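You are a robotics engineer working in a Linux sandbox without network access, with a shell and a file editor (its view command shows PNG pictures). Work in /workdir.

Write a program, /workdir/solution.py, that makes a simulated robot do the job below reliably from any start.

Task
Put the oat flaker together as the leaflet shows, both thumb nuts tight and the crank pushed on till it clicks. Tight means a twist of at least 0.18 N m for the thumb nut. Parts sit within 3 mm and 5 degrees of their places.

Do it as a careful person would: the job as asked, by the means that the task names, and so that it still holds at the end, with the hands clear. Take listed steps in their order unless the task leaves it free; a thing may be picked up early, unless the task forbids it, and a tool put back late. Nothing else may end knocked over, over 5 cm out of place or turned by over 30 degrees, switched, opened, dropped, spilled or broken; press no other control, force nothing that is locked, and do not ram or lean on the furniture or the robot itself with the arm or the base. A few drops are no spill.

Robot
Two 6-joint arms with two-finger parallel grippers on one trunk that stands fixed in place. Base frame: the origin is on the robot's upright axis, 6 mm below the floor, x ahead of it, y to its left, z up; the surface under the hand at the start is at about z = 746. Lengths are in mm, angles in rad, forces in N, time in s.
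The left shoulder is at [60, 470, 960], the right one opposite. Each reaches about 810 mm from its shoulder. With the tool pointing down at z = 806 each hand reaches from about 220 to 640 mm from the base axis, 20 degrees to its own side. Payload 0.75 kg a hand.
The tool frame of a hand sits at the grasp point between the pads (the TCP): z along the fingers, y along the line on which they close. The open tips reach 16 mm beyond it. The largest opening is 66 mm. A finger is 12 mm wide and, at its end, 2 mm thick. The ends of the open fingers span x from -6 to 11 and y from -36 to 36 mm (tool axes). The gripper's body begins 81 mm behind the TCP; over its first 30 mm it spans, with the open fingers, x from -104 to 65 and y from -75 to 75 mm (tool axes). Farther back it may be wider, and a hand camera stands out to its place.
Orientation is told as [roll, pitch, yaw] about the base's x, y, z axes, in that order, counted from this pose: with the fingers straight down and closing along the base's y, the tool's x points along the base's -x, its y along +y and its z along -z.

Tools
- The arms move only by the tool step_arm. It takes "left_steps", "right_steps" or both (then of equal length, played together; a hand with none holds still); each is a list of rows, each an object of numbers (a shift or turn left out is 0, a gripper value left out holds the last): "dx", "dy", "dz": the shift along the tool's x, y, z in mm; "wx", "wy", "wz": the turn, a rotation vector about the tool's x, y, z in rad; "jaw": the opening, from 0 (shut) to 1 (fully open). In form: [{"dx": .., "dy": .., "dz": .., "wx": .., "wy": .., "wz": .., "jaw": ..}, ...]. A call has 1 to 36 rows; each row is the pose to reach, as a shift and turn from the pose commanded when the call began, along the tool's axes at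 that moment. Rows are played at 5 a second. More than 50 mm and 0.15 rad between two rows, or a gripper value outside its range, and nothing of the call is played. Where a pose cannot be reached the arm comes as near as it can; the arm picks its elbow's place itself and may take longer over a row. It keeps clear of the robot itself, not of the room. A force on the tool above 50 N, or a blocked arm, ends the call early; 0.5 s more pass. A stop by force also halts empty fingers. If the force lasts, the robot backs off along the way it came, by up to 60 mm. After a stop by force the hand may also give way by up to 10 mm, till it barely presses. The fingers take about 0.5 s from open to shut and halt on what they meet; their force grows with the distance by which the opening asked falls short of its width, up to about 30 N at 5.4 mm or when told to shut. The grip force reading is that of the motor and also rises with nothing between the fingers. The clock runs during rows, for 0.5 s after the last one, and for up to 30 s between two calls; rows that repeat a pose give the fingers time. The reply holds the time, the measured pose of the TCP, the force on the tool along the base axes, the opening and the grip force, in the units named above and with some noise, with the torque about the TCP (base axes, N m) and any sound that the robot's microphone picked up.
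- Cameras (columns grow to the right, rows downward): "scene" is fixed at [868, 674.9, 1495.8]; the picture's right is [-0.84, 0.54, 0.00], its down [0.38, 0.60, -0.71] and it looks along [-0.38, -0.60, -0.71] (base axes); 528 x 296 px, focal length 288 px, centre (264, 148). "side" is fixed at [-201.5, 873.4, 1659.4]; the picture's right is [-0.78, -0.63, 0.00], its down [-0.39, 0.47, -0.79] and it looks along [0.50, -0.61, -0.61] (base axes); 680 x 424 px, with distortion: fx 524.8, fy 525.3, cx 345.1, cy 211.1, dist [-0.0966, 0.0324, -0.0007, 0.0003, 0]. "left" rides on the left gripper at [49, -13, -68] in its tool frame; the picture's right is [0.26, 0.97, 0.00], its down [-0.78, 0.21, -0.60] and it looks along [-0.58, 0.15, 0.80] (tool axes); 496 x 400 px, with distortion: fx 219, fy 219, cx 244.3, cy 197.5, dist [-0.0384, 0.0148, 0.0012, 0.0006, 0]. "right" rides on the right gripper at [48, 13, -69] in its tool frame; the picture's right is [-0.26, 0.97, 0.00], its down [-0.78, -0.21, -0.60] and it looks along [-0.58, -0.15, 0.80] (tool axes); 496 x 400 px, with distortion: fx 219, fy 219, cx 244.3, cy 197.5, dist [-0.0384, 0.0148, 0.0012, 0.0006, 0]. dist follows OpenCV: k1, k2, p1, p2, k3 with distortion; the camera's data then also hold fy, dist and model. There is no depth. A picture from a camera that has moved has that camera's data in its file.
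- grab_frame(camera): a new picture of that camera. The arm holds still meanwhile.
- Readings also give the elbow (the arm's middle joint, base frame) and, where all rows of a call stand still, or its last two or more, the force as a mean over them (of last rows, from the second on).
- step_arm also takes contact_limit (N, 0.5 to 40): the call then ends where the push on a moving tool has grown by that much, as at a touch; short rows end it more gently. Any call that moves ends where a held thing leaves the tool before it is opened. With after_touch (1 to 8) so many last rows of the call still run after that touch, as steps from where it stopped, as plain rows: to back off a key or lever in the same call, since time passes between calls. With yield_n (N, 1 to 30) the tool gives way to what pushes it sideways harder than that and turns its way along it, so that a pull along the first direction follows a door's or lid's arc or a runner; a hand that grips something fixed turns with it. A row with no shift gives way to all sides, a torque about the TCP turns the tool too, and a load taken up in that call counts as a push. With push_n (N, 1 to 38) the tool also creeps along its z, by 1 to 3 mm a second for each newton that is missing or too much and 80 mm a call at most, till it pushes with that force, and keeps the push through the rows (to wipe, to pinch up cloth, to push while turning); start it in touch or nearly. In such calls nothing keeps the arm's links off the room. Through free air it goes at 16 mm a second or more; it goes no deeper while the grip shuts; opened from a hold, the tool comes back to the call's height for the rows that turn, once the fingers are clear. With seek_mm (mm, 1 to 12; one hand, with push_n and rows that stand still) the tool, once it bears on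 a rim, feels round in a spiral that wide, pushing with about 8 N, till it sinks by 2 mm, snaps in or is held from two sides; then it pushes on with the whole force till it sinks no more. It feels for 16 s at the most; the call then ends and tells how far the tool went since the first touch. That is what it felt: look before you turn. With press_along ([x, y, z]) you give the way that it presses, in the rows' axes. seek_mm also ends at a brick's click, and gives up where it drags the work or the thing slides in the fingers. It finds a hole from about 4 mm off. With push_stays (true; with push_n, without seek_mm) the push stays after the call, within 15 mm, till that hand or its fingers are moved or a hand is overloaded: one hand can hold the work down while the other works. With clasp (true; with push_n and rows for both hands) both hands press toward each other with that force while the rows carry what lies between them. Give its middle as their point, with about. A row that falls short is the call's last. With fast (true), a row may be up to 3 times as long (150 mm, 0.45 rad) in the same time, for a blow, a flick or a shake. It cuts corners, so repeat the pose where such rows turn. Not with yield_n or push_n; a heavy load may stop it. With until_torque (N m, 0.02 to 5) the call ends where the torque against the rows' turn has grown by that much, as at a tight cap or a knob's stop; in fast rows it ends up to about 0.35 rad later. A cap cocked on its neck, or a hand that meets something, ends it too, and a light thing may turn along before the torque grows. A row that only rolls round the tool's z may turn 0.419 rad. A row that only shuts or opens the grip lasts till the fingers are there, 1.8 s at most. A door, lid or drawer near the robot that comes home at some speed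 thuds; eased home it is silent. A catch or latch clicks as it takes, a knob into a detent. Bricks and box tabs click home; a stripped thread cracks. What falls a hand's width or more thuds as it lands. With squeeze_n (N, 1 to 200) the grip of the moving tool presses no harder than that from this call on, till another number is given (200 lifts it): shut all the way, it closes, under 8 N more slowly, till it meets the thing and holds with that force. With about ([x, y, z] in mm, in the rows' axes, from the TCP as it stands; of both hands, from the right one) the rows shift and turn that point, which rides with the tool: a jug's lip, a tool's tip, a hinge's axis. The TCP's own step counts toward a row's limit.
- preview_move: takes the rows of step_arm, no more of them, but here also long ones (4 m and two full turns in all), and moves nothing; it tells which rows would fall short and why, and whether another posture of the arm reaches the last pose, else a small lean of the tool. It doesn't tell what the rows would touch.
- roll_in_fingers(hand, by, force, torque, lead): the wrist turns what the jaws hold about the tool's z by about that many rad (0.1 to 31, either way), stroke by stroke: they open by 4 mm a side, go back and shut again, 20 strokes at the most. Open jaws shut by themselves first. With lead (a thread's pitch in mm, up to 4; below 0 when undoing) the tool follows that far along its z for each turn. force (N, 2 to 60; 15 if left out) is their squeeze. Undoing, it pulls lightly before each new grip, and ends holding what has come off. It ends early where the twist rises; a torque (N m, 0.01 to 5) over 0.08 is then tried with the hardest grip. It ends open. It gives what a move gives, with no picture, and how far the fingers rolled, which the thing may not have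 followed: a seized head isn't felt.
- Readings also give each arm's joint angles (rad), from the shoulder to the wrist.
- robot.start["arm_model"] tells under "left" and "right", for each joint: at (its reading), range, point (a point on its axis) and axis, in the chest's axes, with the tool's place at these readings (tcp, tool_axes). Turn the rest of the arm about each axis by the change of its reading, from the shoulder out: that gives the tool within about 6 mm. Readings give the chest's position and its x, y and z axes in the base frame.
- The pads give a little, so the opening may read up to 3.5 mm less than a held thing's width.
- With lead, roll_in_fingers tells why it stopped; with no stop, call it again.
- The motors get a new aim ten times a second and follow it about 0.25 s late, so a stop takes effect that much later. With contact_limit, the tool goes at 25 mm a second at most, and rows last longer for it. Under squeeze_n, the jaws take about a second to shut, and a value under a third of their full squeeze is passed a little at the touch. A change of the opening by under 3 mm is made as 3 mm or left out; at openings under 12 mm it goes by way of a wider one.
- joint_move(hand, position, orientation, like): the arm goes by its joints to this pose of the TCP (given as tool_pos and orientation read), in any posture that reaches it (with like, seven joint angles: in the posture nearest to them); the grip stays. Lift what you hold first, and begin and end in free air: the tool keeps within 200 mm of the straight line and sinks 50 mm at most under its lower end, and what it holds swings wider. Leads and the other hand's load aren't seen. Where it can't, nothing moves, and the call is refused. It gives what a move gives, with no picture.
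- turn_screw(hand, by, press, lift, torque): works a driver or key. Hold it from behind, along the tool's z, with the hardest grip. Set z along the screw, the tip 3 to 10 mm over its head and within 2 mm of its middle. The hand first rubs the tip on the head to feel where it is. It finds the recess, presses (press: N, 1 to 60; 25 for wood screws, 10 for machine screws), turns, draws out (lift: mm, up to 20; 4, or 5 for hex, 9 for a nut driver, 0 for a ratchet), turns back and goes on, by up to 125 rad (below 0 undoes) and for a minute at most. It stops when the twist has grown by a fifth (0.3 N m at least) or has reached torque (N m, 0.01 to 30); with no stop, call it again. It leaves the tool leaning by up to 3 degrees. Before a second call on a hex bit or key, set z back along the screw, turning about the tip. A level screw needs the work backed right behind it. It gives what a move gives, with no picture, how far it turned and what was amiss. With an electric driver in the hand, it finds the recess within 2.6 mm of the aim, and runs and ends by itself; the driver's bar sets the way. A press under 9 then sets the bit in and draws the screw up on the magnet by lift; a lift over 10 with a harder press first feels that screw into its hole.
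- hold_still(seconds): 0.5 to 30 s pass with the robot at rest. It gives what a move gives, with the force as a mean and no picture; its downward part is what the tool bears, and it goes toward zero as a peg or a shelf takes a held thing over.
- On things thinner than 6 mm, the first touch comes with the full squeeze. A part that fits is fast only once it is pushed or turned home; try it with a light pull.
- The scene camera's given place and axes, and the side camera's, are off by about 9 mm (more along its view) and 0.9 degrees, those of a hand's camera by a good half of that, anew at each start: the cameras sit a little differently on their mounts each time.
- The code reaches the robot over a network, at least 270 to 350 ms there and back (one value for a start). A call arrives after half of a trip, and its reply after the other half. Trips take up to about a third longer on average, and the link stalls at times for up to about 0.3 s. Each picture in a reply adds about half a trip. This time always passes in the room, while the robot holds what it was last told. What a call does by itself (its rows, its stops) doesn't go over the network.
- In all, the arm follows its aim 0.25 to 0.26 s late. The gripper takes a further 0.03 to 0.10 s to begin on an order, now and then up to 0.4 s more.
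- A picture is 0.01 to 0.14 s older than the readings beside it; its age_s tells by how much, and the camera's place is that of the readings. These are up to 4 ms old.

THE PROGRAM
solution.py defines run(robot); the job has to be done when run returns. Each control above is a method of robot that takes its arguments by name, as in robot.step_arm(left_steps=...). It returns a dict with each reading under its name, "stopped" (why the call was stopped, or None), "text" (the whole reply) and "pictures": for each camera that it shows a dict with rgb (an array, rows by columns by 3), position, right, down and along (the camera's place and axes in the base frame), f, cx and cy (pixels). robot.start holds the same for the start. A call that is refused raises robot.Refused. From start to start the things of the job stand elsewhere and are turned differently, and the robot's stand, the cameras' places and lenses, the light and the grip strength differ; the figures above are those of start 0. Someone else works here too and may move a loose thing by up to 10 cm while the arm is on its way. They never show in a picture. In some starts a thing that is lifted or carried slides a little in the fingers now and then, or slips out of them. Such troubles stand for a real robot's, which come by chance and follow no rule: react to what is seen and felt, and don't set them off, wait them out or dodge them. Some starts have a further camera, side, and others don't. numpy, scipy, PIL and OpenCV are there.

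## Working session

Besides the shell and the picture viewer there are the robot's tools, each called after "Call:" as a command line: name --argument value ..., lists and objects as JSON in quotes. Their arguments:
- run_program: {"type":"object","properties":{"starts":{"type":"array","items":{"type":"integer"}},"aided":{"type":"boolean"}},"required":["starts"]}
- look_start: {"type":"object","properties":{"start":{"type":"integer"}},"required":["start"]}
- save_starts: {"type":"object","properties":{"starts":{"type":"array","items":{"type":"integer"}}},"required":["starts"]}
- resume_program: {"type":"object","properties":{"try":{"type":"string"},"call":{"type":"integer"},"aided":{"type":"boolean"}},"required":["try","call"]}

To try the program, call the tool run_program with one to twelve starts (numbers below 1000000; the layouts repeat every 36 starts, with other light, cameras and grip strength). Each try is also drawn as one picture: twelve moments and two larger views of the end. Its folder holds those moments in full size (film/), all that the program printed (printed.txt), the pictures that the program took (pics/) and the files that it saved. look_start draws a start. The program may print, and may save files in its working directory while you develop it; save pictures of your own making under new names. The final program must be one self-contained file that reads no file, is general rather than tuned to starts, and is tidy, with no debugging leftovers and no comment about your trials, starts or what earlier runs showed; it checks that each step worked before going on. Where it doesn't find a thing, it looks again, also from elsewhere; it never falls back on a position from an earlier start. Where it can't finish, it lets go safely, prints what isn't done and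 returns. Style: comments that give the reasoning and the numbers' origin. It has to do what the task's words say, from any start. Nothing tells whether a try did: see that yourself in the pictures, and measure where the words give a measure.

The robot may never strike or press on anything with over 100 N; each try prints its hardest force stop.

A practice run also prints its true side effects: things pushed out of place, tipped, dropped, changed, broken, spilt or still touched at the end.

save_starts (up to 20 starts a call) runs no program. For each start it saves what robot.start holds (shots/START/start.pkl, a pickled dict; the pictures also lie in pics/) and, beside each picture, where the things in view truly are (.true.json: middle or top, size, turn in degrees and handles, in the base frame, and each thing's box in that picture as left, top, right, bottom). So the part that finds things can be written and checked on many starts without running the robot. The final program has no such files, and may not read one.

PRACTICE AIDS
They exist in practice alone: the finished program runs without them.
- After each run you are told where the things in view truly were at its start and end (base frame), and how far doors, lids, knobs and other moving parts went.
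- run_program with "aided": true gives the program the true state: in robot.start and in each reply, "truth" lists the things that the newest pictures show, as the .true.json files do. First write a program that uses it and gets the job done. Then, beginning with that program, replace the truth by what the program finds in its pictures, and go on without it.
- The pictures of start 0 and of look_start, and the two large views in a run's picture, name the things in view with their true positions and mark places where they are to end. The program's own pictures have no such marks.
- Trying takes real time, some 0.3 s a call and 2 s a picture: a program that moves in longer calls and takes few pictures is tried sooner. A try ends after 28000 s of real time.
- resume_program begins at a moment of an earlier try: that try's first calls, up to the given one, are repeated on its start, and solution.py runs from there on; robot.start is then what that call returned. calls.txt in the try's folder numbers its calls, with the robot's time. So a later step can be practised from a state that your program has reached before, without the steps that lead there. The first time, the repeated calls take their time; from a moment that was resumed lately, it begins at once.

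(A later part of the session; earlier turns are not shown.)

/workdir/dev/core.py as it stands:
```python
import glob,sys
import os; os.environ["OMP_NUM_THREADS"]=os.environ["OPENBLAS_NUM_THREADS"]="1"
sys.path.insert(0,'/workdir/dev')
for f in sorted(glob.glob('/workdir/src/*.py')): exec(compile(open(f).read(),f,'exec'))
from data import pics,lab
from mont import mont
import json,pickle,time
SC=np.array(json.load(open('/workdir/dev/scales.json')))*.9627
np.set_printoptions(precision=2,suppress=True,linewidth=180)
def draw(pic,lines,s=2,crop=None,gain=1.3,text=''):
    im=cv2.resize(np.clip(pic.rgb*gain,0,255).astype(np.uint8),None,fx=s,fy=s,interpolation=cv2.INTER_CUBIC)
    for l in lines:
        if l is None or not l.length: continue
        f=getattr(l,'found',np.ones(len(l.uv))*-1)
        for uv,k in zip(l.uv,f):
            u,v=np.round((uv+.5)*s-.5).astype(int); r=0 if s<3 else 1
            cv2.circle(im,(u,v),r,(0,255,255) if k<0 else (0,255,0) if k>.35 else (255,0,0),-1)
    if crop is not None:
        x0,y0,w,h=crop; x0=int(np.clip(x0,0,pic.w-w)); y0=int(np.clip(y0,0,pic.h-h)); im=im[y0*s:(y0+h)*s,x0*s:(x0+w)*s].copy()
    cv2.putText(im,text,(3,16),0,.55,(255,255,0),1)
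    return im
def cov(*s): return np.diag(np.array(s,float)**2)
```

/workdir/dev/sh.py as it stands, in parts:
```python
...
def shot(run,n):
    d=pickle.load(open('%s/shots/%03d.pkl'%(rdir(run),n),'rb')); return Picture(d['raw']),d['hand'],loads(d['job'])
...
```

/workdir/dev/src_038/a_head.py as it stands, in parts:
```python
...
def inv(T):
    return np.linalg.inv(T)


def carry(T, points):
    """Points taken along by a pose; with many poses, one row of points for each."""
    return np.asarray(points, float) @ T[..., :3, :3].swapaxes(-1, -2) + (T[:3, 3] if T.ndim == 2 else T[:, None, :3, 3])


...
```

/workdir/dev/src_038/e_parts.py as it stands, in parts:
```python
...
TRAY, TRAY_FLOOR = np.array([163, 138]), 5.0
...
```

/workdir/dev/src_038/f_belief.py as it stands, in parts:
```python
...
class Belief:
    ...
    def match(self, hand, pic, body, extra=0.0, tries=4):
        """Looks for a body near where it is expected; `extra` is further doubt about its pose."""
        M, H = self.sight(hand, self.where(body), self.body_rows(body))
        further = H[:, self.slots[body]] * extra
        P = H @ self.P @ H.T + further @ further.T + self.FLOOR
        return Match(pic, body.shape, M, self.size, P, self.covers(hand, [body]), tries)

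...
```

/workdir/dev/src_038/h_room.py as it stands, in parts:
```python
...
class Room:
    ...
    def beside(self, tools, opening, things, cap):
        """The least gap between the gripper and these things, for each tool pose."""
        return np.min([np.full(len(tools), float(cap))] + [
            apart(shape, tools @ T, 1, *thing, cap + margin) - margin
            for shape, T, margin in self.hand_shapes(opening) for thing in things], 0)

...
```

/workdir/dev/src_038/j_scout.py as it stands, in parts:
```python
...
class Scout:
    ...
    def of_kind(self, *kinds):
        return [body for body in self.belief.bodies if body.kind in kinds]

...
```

```bash
cd /workdir; awk '$1>=336 && $1<=368' runs/038_start41/log.txt | grep -v "sighting\|match \(side\|plate\|base\|.* tray\|brush\|nut\|lid\|hopper\|crank\)\|TRUTH.*, 87[0-9].0\] yaw\|PIC" | uniq -f2 | cut -c1-250; grep "PIC" runs/038_start41/log.txt | awk '$1>=344 && $1<=400' | awk '{printf "%s:%s%s ",$1,$4,substr($5,1,1)}'
```

```text
 336  800.2   TRUTH bearing clamp [292.0, 171.0, 751.0] yaw -179.00 tilt 0 [743.0, 759.0]
 336  800.2   match clamp share 0.64 len 345 seen 0.99 sur 0.3 [ 0.38  0.33 -0.46] [-0.05  0.02 -0.4 ]
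 336  800.2   match clamp share 0.64 len 345 seen 0.99 sur 0.2 [ 0.38  0.33 -0.47] [-0.05  0.02 -0.4 ]
 336  800.2   match clamp share 0.64 len 345 seen 0.99 sur 0.1 [ 0.37  0.3  -0.42] [-0.17  0.09 -0.39]
 337  803.8   move right v6 to [290.7 156.8 780. ] err [-0.1 -1.1 -1.6] [-0.2 -0.1  0. ] w 26.4 F [-6.0, -15.8, 2.4]
 338  803.8   TRUTH bearing clamp [292.0, 171.0, 751.0] yaw -179.00 tilt 0 [743.0, 759.0]
 338  803.8   match clamp share 0.63 len 472 seen 1.00 sur 1.2 [ 0.69 -0.04 -0.26] [-0.09  0.04 -0.02]
 338  803.8   match clamp share 0.63 len 472 seen 1.00 sur 0.2 [ 0.7  -0.02 -0.31] [-0.16  0.04 -0.  ]
 338  803.8   match clamp share 0.63 len 472 seen 1.00 sur 0.2 [ 0.7  -0.04 -0.31] [-0.26  0.02  0.01]
 339  806.8   move right v6 to [292.6 161.4 760. ] err [ 1.  -2.2 -0.1] [-0.2  0.  -0. ] w 26.4 F [-6.1, -17.7, 3.9]
 340  808.1   move right v6 to [292.9 162.7 760. ] err [ 1.3 -0.9 -0.1] [-0.1 -0.1 -0.1] w 26.4 F [-6.4, -17.8, 4.7]
 341  809.7   grip right 0.0 -> 17.2
 341  809.7 TWINS clamp 0 [208, 104, 86] [1.25 1.   1.  ]
 342  812.4 TEXT step_arm stopped in row 7 (right hand): the held thing left the tool; the commanded pose is now the measured one
 342  812.4 TROUBLE the clamp has left the fingers
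 343  814.2   grip right 10.0 -> 10.0
 344  817.4   move right v6 to [292.3 149.5 847.9] err [ 1.2 -1.2 -3.1] [-0.2  0.   0.1] w 10.0 F [7.0, 17.9, -2.6]
 344  817.4 FORGET clamp
 344  817.4 CHECKPOINT attempt right clamp cpu 74
 346  823.4   move right v42 to [ 341.  -373.8 1071.7] err [1.  2.2 1.7] [-0.2 -0.3 -0.3] w 10.0 F [7.7, 3.9, 3.6]
 348  827.1   move left v42 to [250.9 188.8 965. ] err [ 1.6 -1.4  0.6] [-0.  -0.2  0. ] w 66.0 F [2.3, -0.4, 3.4]
 349  827.1   TRUTH bearing clamp [298.0, 171.0, 751.0] yaw 173.00 tilt 0 [743.0, 759.0]
 350  830.9   move left v42 to [251.6 143.4 964.6] err [-3.8 -0.8  0.2] [-0.3  0.1 -0.5] w 66.0 F [-3.2, 8.7, -2.0]
 351  830.9   TRUTH bearing clamp [298.0, 171.0, 751.0] yaw 173.00 tilt 0 [743.0, 759.0]
 351  830.9 TWINS clamp 0 [134, 73, 79] [1.25 1.25 1.25]
 351  830.9 TAKE clamp right cost 8.2 tilt 32 w 17.6 spot None
 352  851.0   move left v42 to [ 338.3  374.4 1069.2] err [-1.7 -1.6 -0.8] [-0.  -0.  -0.1] w 66.0 F [8.1, -5.3, 2.8]
 353  856.0   move right v42 to [293.4 149.3 814.2] err [-0.9  1.5  2. ] [-0.2  0.1  0.2] w 43.2 F [0.8, 2.3, 3.2]
 354  856.0   TRUTH bearing clamp [298.0, 171.0, 751.0] yaw 173.00 tilt 0 [743.0, 759.0]
 354  856.0   match clamp share 0.57 len 352 seen 1.00 sur 0.5 [-1.27  0.6   0.72] [-0.04 -0.02 -0.31]
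 354  856.0   match clamp share 0.57 len 352 seen 1.00 sur 0.3 [-1.28  0.61  0.68] [-0.01 -0.02 -0.31]
 354  856.0   match clamp share 0.57 len 352 seen 1.00 sur 0.3 [-1.24  0.6   0.71] [-0.07 -0.15 -0.31]
 355  859.4   move right v6 to [296.2 158.7 781.4] err [0.9 1.4 0.2] [-0.  -0.1 -0. ] w 43.2 F [-7.4, -15.7, 3.6]
 356  859.4   TRUTH bearing clamp [298.0, 171.0, 751.0] yaw 173.00 tilt 0 [743.0, 759.0]
 356  859.4   match clamp share 0.60 len 462 seen 1.00 sur 0.6 [ 0.03 -0.02  0.21] [-0.29  0.02  0.08]
 356  859.4   match clamp share 0.59 len 462 seen 1.00 sur 0.4 [ 0.04 -0.03  0.25] [-0.36  0.03  0.12]
 356  859.4   match clamp share 0.59 len 462 seen 1.00 sur 0.2 [ 0.04 -0.05  0.28] [-0.55  0.03  0.14]
 357  862.5   move right v6 to [298.1 162.9 762.4] err [ 1.1 -0.4  1.9] [ 0.3 -0.2 -0.2] w 43.2 F [-5.1, -15.3, 3.9]
 358  863.7   move right v6 to [297.7 163.6 762.4] err [0.7 0.2 1.9] [ 0.3 -0.  -0. ] w 43.2 F [-3.1, -9.9, 4.6]
 359  865.1   move right v6 to [297.7 163.8 762.3] err [0.8 0.5 1.8] [-0.1 -0.1 -0.1] w 43.2 F [-5.8, -18.0, 4.9]
 360  871.3   grip right 0.0 -> 22.0
 360  871.3 TWINS clamp 0 [162, 85, 76] [1. 1. 1.]
 361  874.0   move right v7 to [301.5 157.9 791.3] err [ -1.4  -4.8 -16.5] [-1.9  0.2  0.8] w 22.0 F [1.9, 4.5, -12.2]
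 362  874.0   TRUTH bearing clamp [300.0, 166.0, 780.0] yaw 177.00 tilt 4 [770.0, 790.0]
 362  874.0   match clamp* share 0.68 len 560 seen 0.99 sur 3.9 [-1.02 -0.76 -0.38] [-10.08  -2.18   3.37]
 362  874.0   match clamp* share 0.68 len 560 seen 0.99 sur 3.4 [-1.02 -0.77 -0.39] [-10.19  -2.21   3.4 ]
 362  874.0   match clamp* share 0.67 len 560 seen 0.99 sur 1.3 [-1.   -0.77 -0.36] [-10.62  -2.21   3.42]
 362  874.0   match clamp* share 0.64 len 565 seen 1.00 sur 0.9 [-3.19 -0.73 -0.18] [-10.42   7.31   3.5 ]
 362  874.0   load [-2.73 -0.92 21.42] doubt [0.25 0.15 0.36 0.3  0.45 0.22]
 363  878.0 TEXT step_arm heard: thud | stopped in row 11 (right hand): the force on the tool passed its limit at 50 N (the readings are from after the stop); the commanded pose is now the measured one
 363  878.0 TROUBLE the right arm stopped: stopped in row 11 (right hand): the force on the tool passed its limit at 50 N (the readings are from after the stop); the commanded pose is now the measured one
 366  889.4   grip right 10.0 -> 10.0
 367  892.6   move right v6 to [ 342.8 -258.1  857.9] err [-0.2 -1.2  0.5] [-0.   0.3  0.1] w 10.0 F [-0.6, -1.8, -6.0]
 367  892.6 FORGET clamp
 367  892.6 CHECKPOINT attempt right clamp cpu 93
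 368  896.9   move right v42 to [ 311.1 -293.   964.6] err [ 0.1 -0.6  1. ] [-0.   0.1 -0.1] w 66.0 F [5.4, 4.5, 1.7]
349:97l 351:98l 354:99r 356:100r 362:101r 369:102r 371:103r 373:104r 375:105r 377:106r 379:107r 381:108r 383:109r 385:110r 387:111r 389:112r 391:113r 393:114r 395:115r 399:116l 
```

```bash
cd /workdir; awk '$1>=860 && $1<=1045' runs/038_start40/log.txt | grep "TAKE\|BRACE\|ENTRY\|PRESS\|TEXT\|TROUBLE\|SEAT\|PULL\|VERIFY" | cut -c1-130
```

```text
 872 2291.1 BRACE left [ 6.87  3.54 -0.73] [ 0.12 -0.96 -0.26] -1.50
 877 2299.5 ENTRY crank 0 depth 4.5/4.5/5.6 of 10.0 aside 1.9
 879 2303.8 PRESS 8 False [-0.91 -2.6   0.52] 20.50 [3.73]
 880 2305.7 PRESS 11 False [-1.15  2.68  1.09] 20.50 [0.21]
 881 2307.6 PRESS 14 False [-0.84  3.22  0.02] 20.50 [-0.68]
 882 2309.2 TEXT step_arm stopped in row 4 (left hand): the arm was blocked (hand on something outside); the commanded pose is now
 882 2309.2 PRESS 17 False [-0.36  3.48 -0.01] 20.50 [-0.78]
 883 2310.8 TEXT step_arm stopped in row 4 (left hand): the arm was blocked (hand on something outside); the commanded pose is now
 883 2310.8 PRESS 20 False [-0.14  3.83  0.36] 20.50 [-1.17]
 884 2312.4 TEXT step_arm stopped in row 4 (left hand): the arm was blocked (hand on something outside); the commanded pose is now
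 884 2312.4 PRESS 23 False [0.1  3.75 0.23] 20.50 [-1.08]
 885 2314.0 TEXT step_arm stopped in row 4 (left hand): the arm was blocked (hand on something outside); the commanded pose is now
 885 2314.0 PRESS 26 False [0.43 3.8  0.35] 20.50 [-1.19]
 886 2315.6 TEXT step_arm stopped in row 4 (left hand): the arm was blocked (hand on something outside); the commanded pose is now
 886 2315.6 PRESS 29 False [0.75 3.81 0.01] 20.50 [-1.54]
 887 2315.6 TROUBLE the right arm's move was refused: row 2 steps farther than a row can; nothing moved
 901 2357.0 TAKE crank right cost 1.3 tilt 25 w 21.2 spot None
 917 2401.5 BRACE left [5.81 3.83 0.27] [-0.12 -0.96 -0.26] -1.54
 924 2412.0 ENTRY crank 0 depth 4.7/4.7/9.5 of 10.0 aside 1.7
 926 2416.1 PRESS 8 False [1.01 0.93 1.35] 20.50 [2.16]
 927 2417.9 PRESS 11 False [0.97 1.7  1.38] 20.50 [1.3]
 928 2419.7 PRESS 14 False [0.73 3.35 1.7 ] 20.50 [0.02]
 929 2421.3 TEXT step_arm stopped in row 4 (left hand): the arm was blocked (hand on something outside); the commanded pose is now
 929 2421.3 PRESS 17 False [0.95 3.19 1.35] 20.50 [0.18]
 930 2423.0 TEXT step_arm stopped in row 4 (left hand): the arm was blocked (hand on something outside); the commanded pose is now
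 930 2423.0 PRESS 20 False [1.31 3.02 0.97] 20.50 [0.41]
 931 2424.6 TEXT step_arm stopped in row 4 (left hand): the arm was blocked (hand on something outside); the commanded pose is now
 931 2424.6 PRESS 23 False [1.22 3.04 0.87] 20.50 [0.44]
 932 2426.1 TEXT step_arm stopped in row 4 (left hand): the arm was blocked (hand on something outside); the commanded pose is now
 932 2426.1 PRESS 26 False [1.42 3.03 0.73] 20.50 [0.39]
 933 2427.7 TEXT step_arm stopped in row 4 (left hand): the arm was blocked (hand on something outside); the commanded pose is now
 933 2427.7 PRESS 29 False [1.36 3.69 0.89] 20.50 [-0.07]
 934 2427.7 TROUBLE the right arm's move was refused: row 4 steps farther than a row can; nothing moved
 948 2469.4 TAKE crank right cost 1.2 tilt 25 w 21.2 spot None
 963 2512.7 BRACE left [6.37 4.1  0.5 ] [-0.12 -0.96 -0.26] -1.55
 970 2523.2 ENTRY crank 0 depth 4.9/4.9/7.8 of 10.0 aside 0.5
 972 2527.2 PRESS 8 False [-0.26 -0.88  0.33] 20.50 [3.94]
 973 2529.2 PRESS 11 False [-0.33  1.34  0.13] 20.50 [2.92]
 974 2531.0 PRESS 14 False [-0.76  3.7   0.29] 20.50 [0.5]
 975 2532.6 TEXT step_arm stopped in row 5 (left hand): the arm was blocked (hand on something outside); the commanded pose is now
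 975 2532.6 PRESS 17 False [-0.33  4.04  0.01] 20.50 [0.48]
 976 2534.2 TEXT step_arm stopped in row 4 (left hand): the arm was blocked (hand on something outside); the commanded pose is now
 976 2534.2 PRESS 20 False [ 0.05  3.78 -0.25] 20.50 [0.75]
 977 2535.8 TEXT step_arm stopped in row 4 (left hand): the arm was blocked (hand on something outside); the commanded pose is now
 977 2535.8 PRESS 23 False [-0.07  3.78 -0.21] 20.50 [0.76]
 978 2537.4 TEXT step_arm stopped in row 4 (left hand): the arm was blocked (hand on something outside); the commanded pose is now
 978 2537.4 PRESS 26 False [-0.27  3.78 -0.27] 20.50 [0.79]
 979 2539.0 TEXT step_arm stopped in row 4 (left hand): the arm was blocked (hand on something outside); the commanded pose is now
 979 2539.0 PRESS 29 False [-0.12  3.76 -0.21] 20.50 [0.81]
 980 2539.0 TROUBLE the right arm's move was refused: row 4 steps farther than a row can; nothing moved
 993 2579.4 TAKE crank right cost 1.2 tilt 26 w 21.2 spot None
1008 2621.2 BRACE left [6.61 3.8  0.18] [-0.13 -0.96 -0.26] -1.55
1014 2631.1 ENTRY crank 0 depth 3.5/3.5/3.6 of 10.0 aside 3.4
1022 2644.9 ENTRY crank 1 depth 3.1/3.1/7.0 of 10.0 aside 1.7
1024 2649.0 PRESS 8 False [ 0.35 -1.21 -0.42] 20.50 [4.14]
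1025 2650.8 PRESS 11 False [ 0.07  1.66 -0.72] 20.50 [1.95]
1026 2652.7 PRESS 14 False [ 0.27  2.07 -0.41] 20.50 [1.35]
1027 2654.3 TEXT step_arm heard: snap | stopped in row 4 (left hand): the arm was blocked (hand on something outside); the command
1027 2654.3 PRESS 17 True [ 0.65  3.61 -0.74] 20.50 [-0.2]
1035 2673.3 SEAT crank height 1.0
1038 2678.2 VERIFY crank True up 0.4 aside 1.6 angle 0.9
1038 2678.2 TAKE brush left cost 0.4 tilt 30 w 14.7 spot None
```

```bash
cd /workdir; for r in runs/03[78]_*; do grep -q BRACE $r/log.txt && (echo -n "${r: -2} base $(grep 'BODY base' $r/log.txt | tail -1 | awk '{print $5,$6,$7,$8,$9,$10}' | tr -d '[]' | awk '{printf "%d %d %d",$1,$2,$5}'): ";  grep "BRACE\|PRESS\|ENTRY crank" $r/log.txt | tr -d '[]' | awk '/BRACE/{printf "B(%.1f %.1f %.1f) ",$5,$6,$7} /ENTRY/{printf "E%s ",$7} /PRESS/{printf "%s%s:%.1f/%.1f ",$4,($5=="True"?"*":""),$7,$10}' | cut -c1-230; ); done; grep -n "roller\|SHAFT" src/e_parts.py | head -20
```

```text
16 base 505 -65 -13: B(2.5 3.8 -1.3) E3.2/3.2/10.1 8:-1.1/5.4 11*:0.4/4.3 
18 base 489 -14 0: B(1.7 1.2 -2.1) E1.6/6.2/9.0 8:-1.9/5.5 11*:-0.7/4.3 
23 base 473 -60 3: B(2.4 2.1 -0.2) E0.4/9.3/9.9 8:-2.4/5.5 11:-2.2/5.2 14:-2.3/5.3 17*:-0.9/3.9 
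24 base 447 -153 -4: B(1.0 2.6 -1.0) E3.0/8.2/10.1 8:-0.5/4.8 11:-0.5/5.0 14:-0.5/5.0 17*:0.4/4.7 
25 base 554 -100 2: B(1.4 3.1 -1.1) E0.8/7.8/8.6 8:-0.5/6.2 11*:0.7/5.0 
27 base 452 -130 -8: B(5.1 2.0 -2.9) E2.7/7.0/8.4 8*:-0.1/3.4 
30 base 529 2 -2: B(0.9 1.4 -0.0) E1.3/7.5/9.3 8:-2.8/6.6 11*:-2.0/6.2 
31 base 479 -143 -10: B(2.6 1.6 -1.8) E5.9/5.9/10.1 8:-3.3/4.4 11*:-1.9/3.0 
35 base 482 -41 0: B(3.1 1.7 -0.7) E1.9/7.4/9.1 8:-1.8/8.3 11*:-0.3/6.6 
37 base 516 21 4: B(0.9 1.8 -0.8) E2.3/10.4/8.8 8:-3.0/5.4 11:-2.8/5.2 14*:-1.6/3.8 
40 base 485 -139 -8: B(6.9 3.5 -0.7) E4.5/4.5/5.6 8:-2.6/3.7 11:2.7/0.2 14:3.2/-0.7 17:3.5/-0.8 20:3.8/-1.2 23:3.8/-1.1 26:3.8/-1.2 29:3.8/-1.5 B(5.8 3.8 0.3) E4.7/4.7/9.5 8:0.9/2.2 11:1.7/1.3 14:3.4/0.0 17:3.2/0.2 20:3.0/0.4 23:3.0/0.4 26:3.0/0.4 29:
41 base 482 -41 -4: B(2.6 1.1 -0.8) E2.8/8.3/9.9 8:-2.8/1.6 11:-2.6/0.7 14:-3.0/1.4 17*:-2.0/0.5 
43 base 487 15 4: B(1.3 1.8 -0.3) E0.8/6.0/8.6 8:-3.1/7.0 11:-3.0/7.1 14:-2.9/7.0 17*:-1.6/5.7 
45 base 497 -11 5: B(1.8 1.8 -0.4) E2.4/7.6/9.8 8:-1.8/5.6 11:-1.1/5.0 14*:0.0/3.8 
47 base 488 32 11: B(1.3 2.3 -0.8) E1.5/9.0/8.6 8:-2.2/5.6 11:-2.4/5.9 14*:-1.3/5.0 
48 base 496 57 8: B(0.8 1.9 -0.8) E1.6/8.4/9.9 8*:-1.3/5.2 
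49 base 462 -41 -4: B(0.2 2.3 -3.3) E5.3/5.3/10.2 8:-2.2/7.8 11:-2.3/7.9 14*:-1.1/6.7 
51 base 478 -59 -3: B(2.1 3.2 -0.9) E3.0/3.0/3.3 E2.6/6.5/9.4 8:-0.9/5.5 11*:0.1/4.5 
53 base 481 51 8: B(0.2 1.8 -0.9) E2.0/7.7/7.7 8:-3.3/7.4 11:-3.5/7.5 14*:-2.2/6.5 
55 base 494 -22 10: B(1.0 2.0 -2.0) E0.5/9.8/9.7 8:-4.4/7.5 11:-4.5/6.9 14*:-3.1/6.0 
57 base 561 11 3: B(-0.2 3.5 -0.5) E3.3/3.3/3.4 E3.1/3.1/3.3 E3.8/3.8/4.0 E3.3/3.3/3.4 B(1.0 3.0 0.1) E3.5/3.5/3.9 E5.1/5.1/10.1 8:1.8/2.9 11:2.4/2.2 14:2.4/2.2 17*:3.7/1.1 
8:SEAT_X, SEAT_FLOOR, SHAFT = 17.5, 9.0, 4.9
53:def roller_shape(right_end):
55:    s.lathe([(SHAFT, 43.5), (SHAFT, 67.4)], axis=Y).ring(67.4 * Y, SHAFT, Y)
56:    return s.lathe([(SHAFT, -right_end), (SHAFT, -43.5)], axis=Y).ring(-right_end * Y, SHAFT, -Y)
92:    "long roller": roller_shape(91.4), "short roller": roller_shape(67.4),
104:        "long roller": .3, "short roller": .3, "crank": .1, "hopper": .15, "lid": .07}
109:            "brush": (Z, 0), "hopper": (Z, 0), "lid": (Z, 0), "long roller": (Y, 0), "short roller": (Y, 0),
```

```bash
cd /workdir/dev; python sh.py 038_start41 95,96,98,100,101,116 1 3; python - <<'EOF'
from sh import *
core.LOG=lambda *a:0
pic,h,job=shot('038_start41',101); B=job.belief; T=job.fitter.taken_with; tr=job.scout.of_kind('left tray')[0]
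for w in (55,45,35,30,25,21,17): print(w,job.room.beside(T[None],w,[(tr.shape,tr.T,B.size)],20))
print(carry(inv(tr.T),job.fitter.taken_from[:3,3]),TRAY*B.size,tr.T[:3,3],job.room.table,[carry(inv(tr.T)@T,[x,y,16]) for x in(-2,8) for y in(-9,9)])
for r,ns in(('038_start41',(95,96,99,100,101)),('037_start18',(98,99,100,104,105,106))):
  for n in ns:
    pic,h,job=shot(r,n); m=job.belief.match(h,pic,job.scout.of_kind('left tray')[0]); print(r,n,'%.2f %.2f %d %.2f %.1f'%(m.share,m.all_round,m.length,m.seen,m.surprise))
EOF
```

```text
55 [0.78]
45 [0.54]
35 [0.3]
30 [-1.6]
25 [-2.14]
21 [-2.64]
17 [-1.33]
[-176.32 -101.74   -0.62] [159.42 134.97] [478.56 266.42 743.88] 744.9502029480365 [array([-179.01, -102.98,    3.99]), array([-161.1 , -104.59,    4.83]), array([-178.5 ,  -94.54,    9.32]), array([-160.59,  -96.14,   10.16])]
038_start41 95 0.81 0.83 272 0.07 1.8
038_start41 96 0.69 0.65 182 0.02 1.8
038_start41 99 0.81 0.83 267 0.09 1.8
038_start41 100 0.74 0.69 242 0.05 0.4
038_start41 101 0.78 0.17 90 0.02 1.0
037_start18 98 0.88 0.88 382 0.26 1.8
037_start18 99 0.73 0.73 410 0.21 1.2
037_start18 100 0.87 0.84 222 0.14 0.7
037_start18 104 0.88 0.88 462 0.20 1.4
037_start18 105 0.84 0.84 447 0.13 1.3
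037_start18 106 0.18 0.17 445 0.18 4.9
```

View /workdir/dev/m.png

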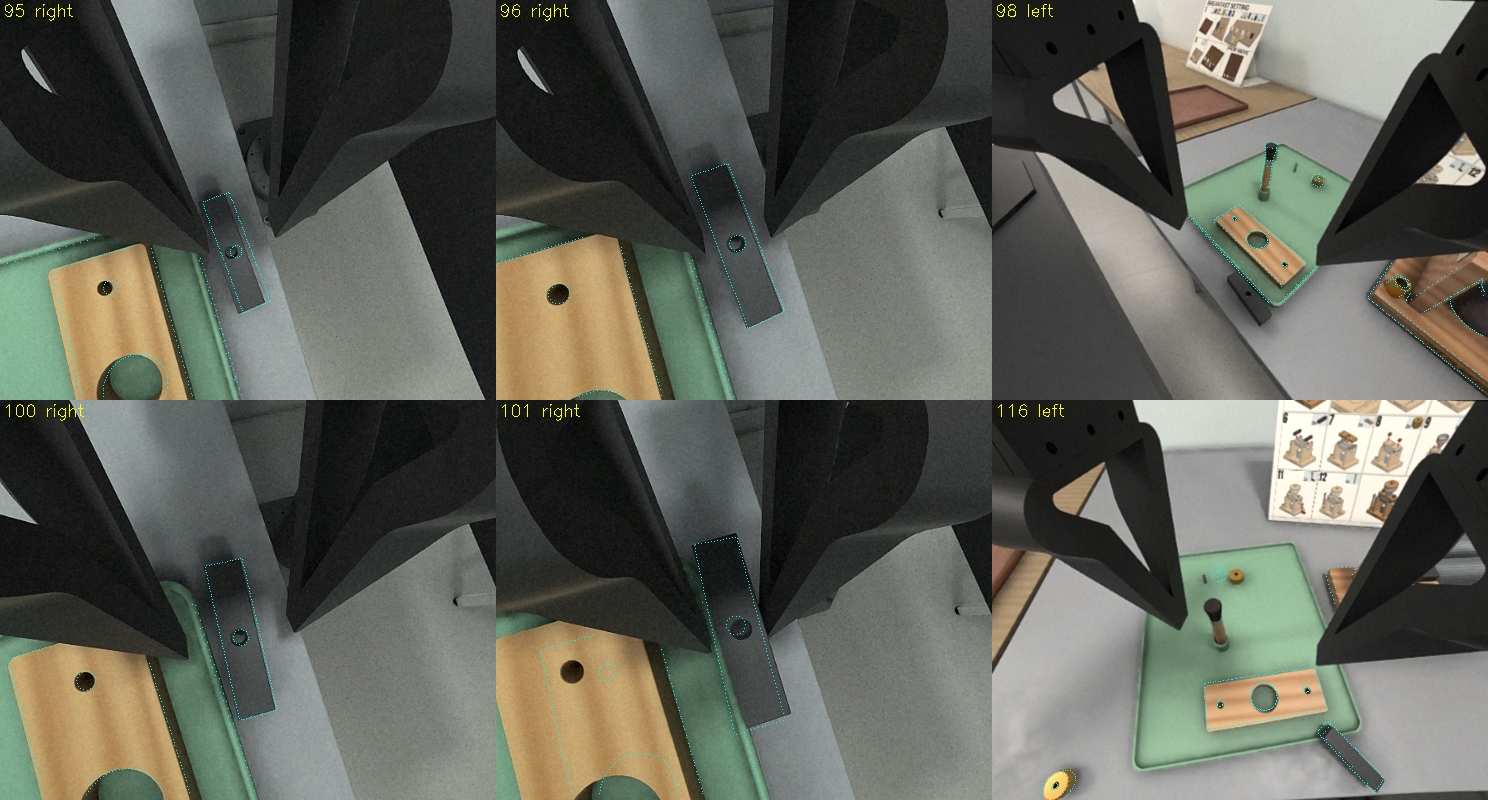

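```bash
cd /workdir; for r in runs/03[578]_*; do awk -v r=${r: -2} '/TAKE/{k=$4" "$5} /move .* v7 /{s=$0; sub(/.*err \[/,"",s); sub(/\].*/,"",s); split(s,a," "); e=sqrt(a[1]^2+a[2]^2+a[3]^2); printf "%.1f %s %s %s [%s]\n",e,r,$1,k,s}' $r/log.txt; done | sort -rn | awk 'NR<14; END{print NR}'; for r in runs/03[578]_*; do awk -v r=${r: -2} '/TAKE/{k=$4; for(i=1;i<NF;i++) if($i=="w") w=$(i+1); f=1} f&&/grip .* 0.0 ->/{printf "%.1f %s %s %s\n",$NF+.45-w,r,$1,k; f=0}' $r/log.txt; done | sort -rn | awk 'NR<22{printf "%s; ",$0}'; awk '$1>=296 && $1<=376' runs/038_start53/log.txt | grep "TAKE\|ENTRY\|JAM\|SEAT\|VERIFY\|TRUTH.*-[0-9]*.0, \|  at\|v2\|v4 " | uniq -f2 | cut -c1-130 | head -60
```

```text
17.2 41 361 clamp right [ -1.4  -4.8 -16.5]
8.5 t4 182 side left [-2.9  3.7 -7.1]
7.9 t4 422 clamp left [ 3.3 -3.7  6.2]
7.9 26 327 clamp right [0.8 2.3 7.5]
7.4 12 122 side right [-2.2 -1.4 -6.9]
6.1 16 665 nut right [-2.2 -0.7 -5.6]
5.9 35 158 block left [-3.6  0.9 -4.6]
5.5 40 1000 crank right [-1.5 -3.3 -4.2]
5.4 21 862 crank right [ 1.4 -1.2  5.1]
5.2 31 645 nut right [-2.6 -2.9 -3.5]
5.1 31 428 plate right [-1.5 -2.  -4.4]
5.0 33 507 long roller [-2.5 -0.8 -4.2]
5.0 17 301 clamp left [-2.7  2.4 -3.4]
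703
4.8 41 360 clamp; 4.8 27 53 cup; 4.5 55 57 cup; 3.9 15 51 cup; 3.6 19 47 cup; 3.1 23 59 cup; 2.5 t5 185 block; 2.3 25 421 plate; 2.1 57 732 hopper; 2.0 45 343 clamp; 2.0 33 59 cup; 1.9 33 243 block; 1.7 21 737 hopper; 1.4 t7 634 hopper; 1.1 t5 579 hopper; 1.1 43 638 hopper; 1.1 41 769 hopper; 1.1 27 750 hopper; 1.0 t9 714 hopper; 1.0 37 646 hopper; 1.0 25 665 hopper;  299  739.5   move left v28 to [488.9  -5.8 932.2] err [-0.2 -0.4  2.3] [-0.4  0.3  0.2] w 17.2 F [11.3, -19.3, -0.3]
 302  747.1   TRUTH bearing clamp [490.0, -10.0, 916.0] yaw -79.00 tilt 1 [907.0, 924.0]
 305  752.4   move left v2 to [489.8  -5.5 916.5] err [0.1 0.  3.1] [-0.1 -0.  -0. ] w 17.2 F [4.8, -6.5, -0.5]
 306  754.8    at [-0.67  0.24 33.58]
 307  756.7   move left v2 to [489.2  -5.2 907.9] err [ 0.2  0.3 -0.5] [ 0.1 -0.2 -0.1] w 17.2 F [-7.6, 14.1, 0.1]
 307  756.7 ENTRY right clamp 0 depth 1.9/9.3/10.5 of 10.0 aside 0.6
 309  765.7   move left v2 to [489.6  -5.2 890.8] err [ 0.5  0.3 -2.5] [ 0.3 -0.4  0. ] w 17.2 F [5.9, -9.0, 2.5]
 310  768.6   move left v2 to [490.3  -5.3 885.3] err [1.3 0.3 6.7] [-0.  -0.6 -0.1] w 17.2 F [-2.6, 3.2, 7.7]
 310  768.6 JAM right clamp 9.76 3.00
 311  770.1   move left v2 to [489.9  -5.1 885.9] err [ 0.9  0.4 -0.5] [-0.1  0.2 -0.2] w 17.2 F [-8.9, 17.0, 0.1]
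 312  770.1   TRUTH bearing clamp [491.0, -11.0, 875.0] yaw -80.00 tilt 0 [867.0, 883.0]
 313  773.0   move left v2 to [490.3  -6.2 885.9] err [ 1.1 -0.5  4.8] [-0.4 -0.4  0.2] w 17.2 F [-3.1, 6.8, 3.9]
 314  775.5    at [ 0.88  0.46 10.26]
 315  778.0    at [ 0.76  0.2  10.3 ]
 316  780.5    at [ 1.09  0.52 10.31]
 317  782.9    at [ 1.05  0.6  10.29]
 318  785.4    at [ 0.92  0.05 10.36]
 319  787.8    at [ 1.64  0.53 10.1 ]
 320  790.4    at [0.7  0.56 9.99]
 321  792.9    at [ 1.29 -0.52 10.25]
 322  795.4    at [ 1.14  0.55 10.26]
 323  797.8    at [ 1.05 -0.46  9.98]
 324  800.1   move left v2 to [490.2  -5.7 885.8] err [1. 0. 7.] [-0.3 -0.3 -0.2] w 17.2 F [10.8, -19.4, -0.6]
 324  800.1 JAM right clamp 10.06 3.00
 325  801.6   move left v2 to [490.1  -5.4 886.1] err [ 0.8  0.3 -0.7] [-0.1  0.1 -0.1] w 17.2 F [-8.6, 18.2, -0.1]
 326  801.6   TRUTH bearing clamp [491.0, -11.0, 875.0] yaw -79.00 tilt 0 [867.0, 884.0]
 327  804.6   move left v2 to [491.2  -5.4 884.1] err [3.  0.7 4. ] [ 0.2 -0.6 -0.4] w 17.2 F [-4.7, 10.3, 5.6]
 328  807.1    at [2.29 0.67 8.92]
 329  809.7    at [2.21 1.07 8.96]
 330  812.4    at [1.1  1.52 8.99]
 331  815.0    at [1.44 1.36 9.  ]
 332  817.5    at [1.4  0.82 9.05]
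 333  820.0    at [1.05 1.45 9.06]
 334  822.5    at [1.15 1.34 9.16]
 335  825.0    at [1.38 1.54 9.16]
 336  827.5    at [1.51 1.29 9.19]
 337  830.0    at [1.31 1.43 9.28]
 338  832.3   move left v2 to [489.9  -5.2 885.4] err [1.7 0.8 6.5] [-0.5 -0.2  0.2] w 17.2 F [-1.0, 1.2, 5.1]
 338  832.3 JAM right clamp 9.50 3.00
 339  834.0   move left v2 to [488.9  -5.4 885.6] err [ 0.8  0.6 -0.8] [-0.2  0.4  0.3] w 17.2 F [-9.5, 18.2, -0.1]
 340  834.0   TRUTH bearing clamp [490.0, -11.0, 875.0] yaw -78.00 tilt 1 [867.0, 884.0]
 341  837.1   move left v2 to [488.8  -4.2 884.2] err [2.9 1.9 4.9] [ 0.1 -0.3  0.1] w 17.2 F [12.4, -19.9, -0.9]
 342  839.6    at [1.85 1.71 8.31]
 343  842.1    at [2.02 1.43 8.46]
 344  844.6    at [1.38 1.46 8.78]
 345  847.1    at [2.37 1.49 8.75]
 346  849.7    at [1.18 1.47 8.81]
 347  852.4    at [2.36 2.2  8.92]
 348  854.8    at [2.2  1.51 8.72]
 349  857.6    at [1.44 1.29 8.91]
 350  860.1    at [1.54 1.17 8.97]
 351  862.6    at [0.77 1.24 9.36]
 352  864.9   move left v2 to [487.   -4.8 885.2] err [1.2 1.3 6.1] [ 0.1 -0.5  0.4] w 17.2 F [9.7, -16.8, 0.0]
 352  864.9 JAM right clamp 9.21 3.00
 353  866.5   move left v2 to [486.6  -4.8 887.5] err [0.7 1.3 1.1] [-0.2  0.2  0.2] w 17.2 F [11.3, -19.8, -2.6]
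 354  866.5   TRUTH bearing clamp [488.0, -11.0, 877.0] yaw -78.00 tilt 1 [869.0, 885.0]
 354  866.5 SEAT right clamp height 11.5
 357  872.6   TRUTH bearing clamp [488.0, -10.0, 872.0] yaw -80.00 tilt 8 [860.0, 885.0]
 357  872.6 VERIFY right clamp True up 3.4 aside 1.8 angle 5.2
 357  872.6 VERIFY right clamp True up 6.7 aside 1.1 angle 8.0
```

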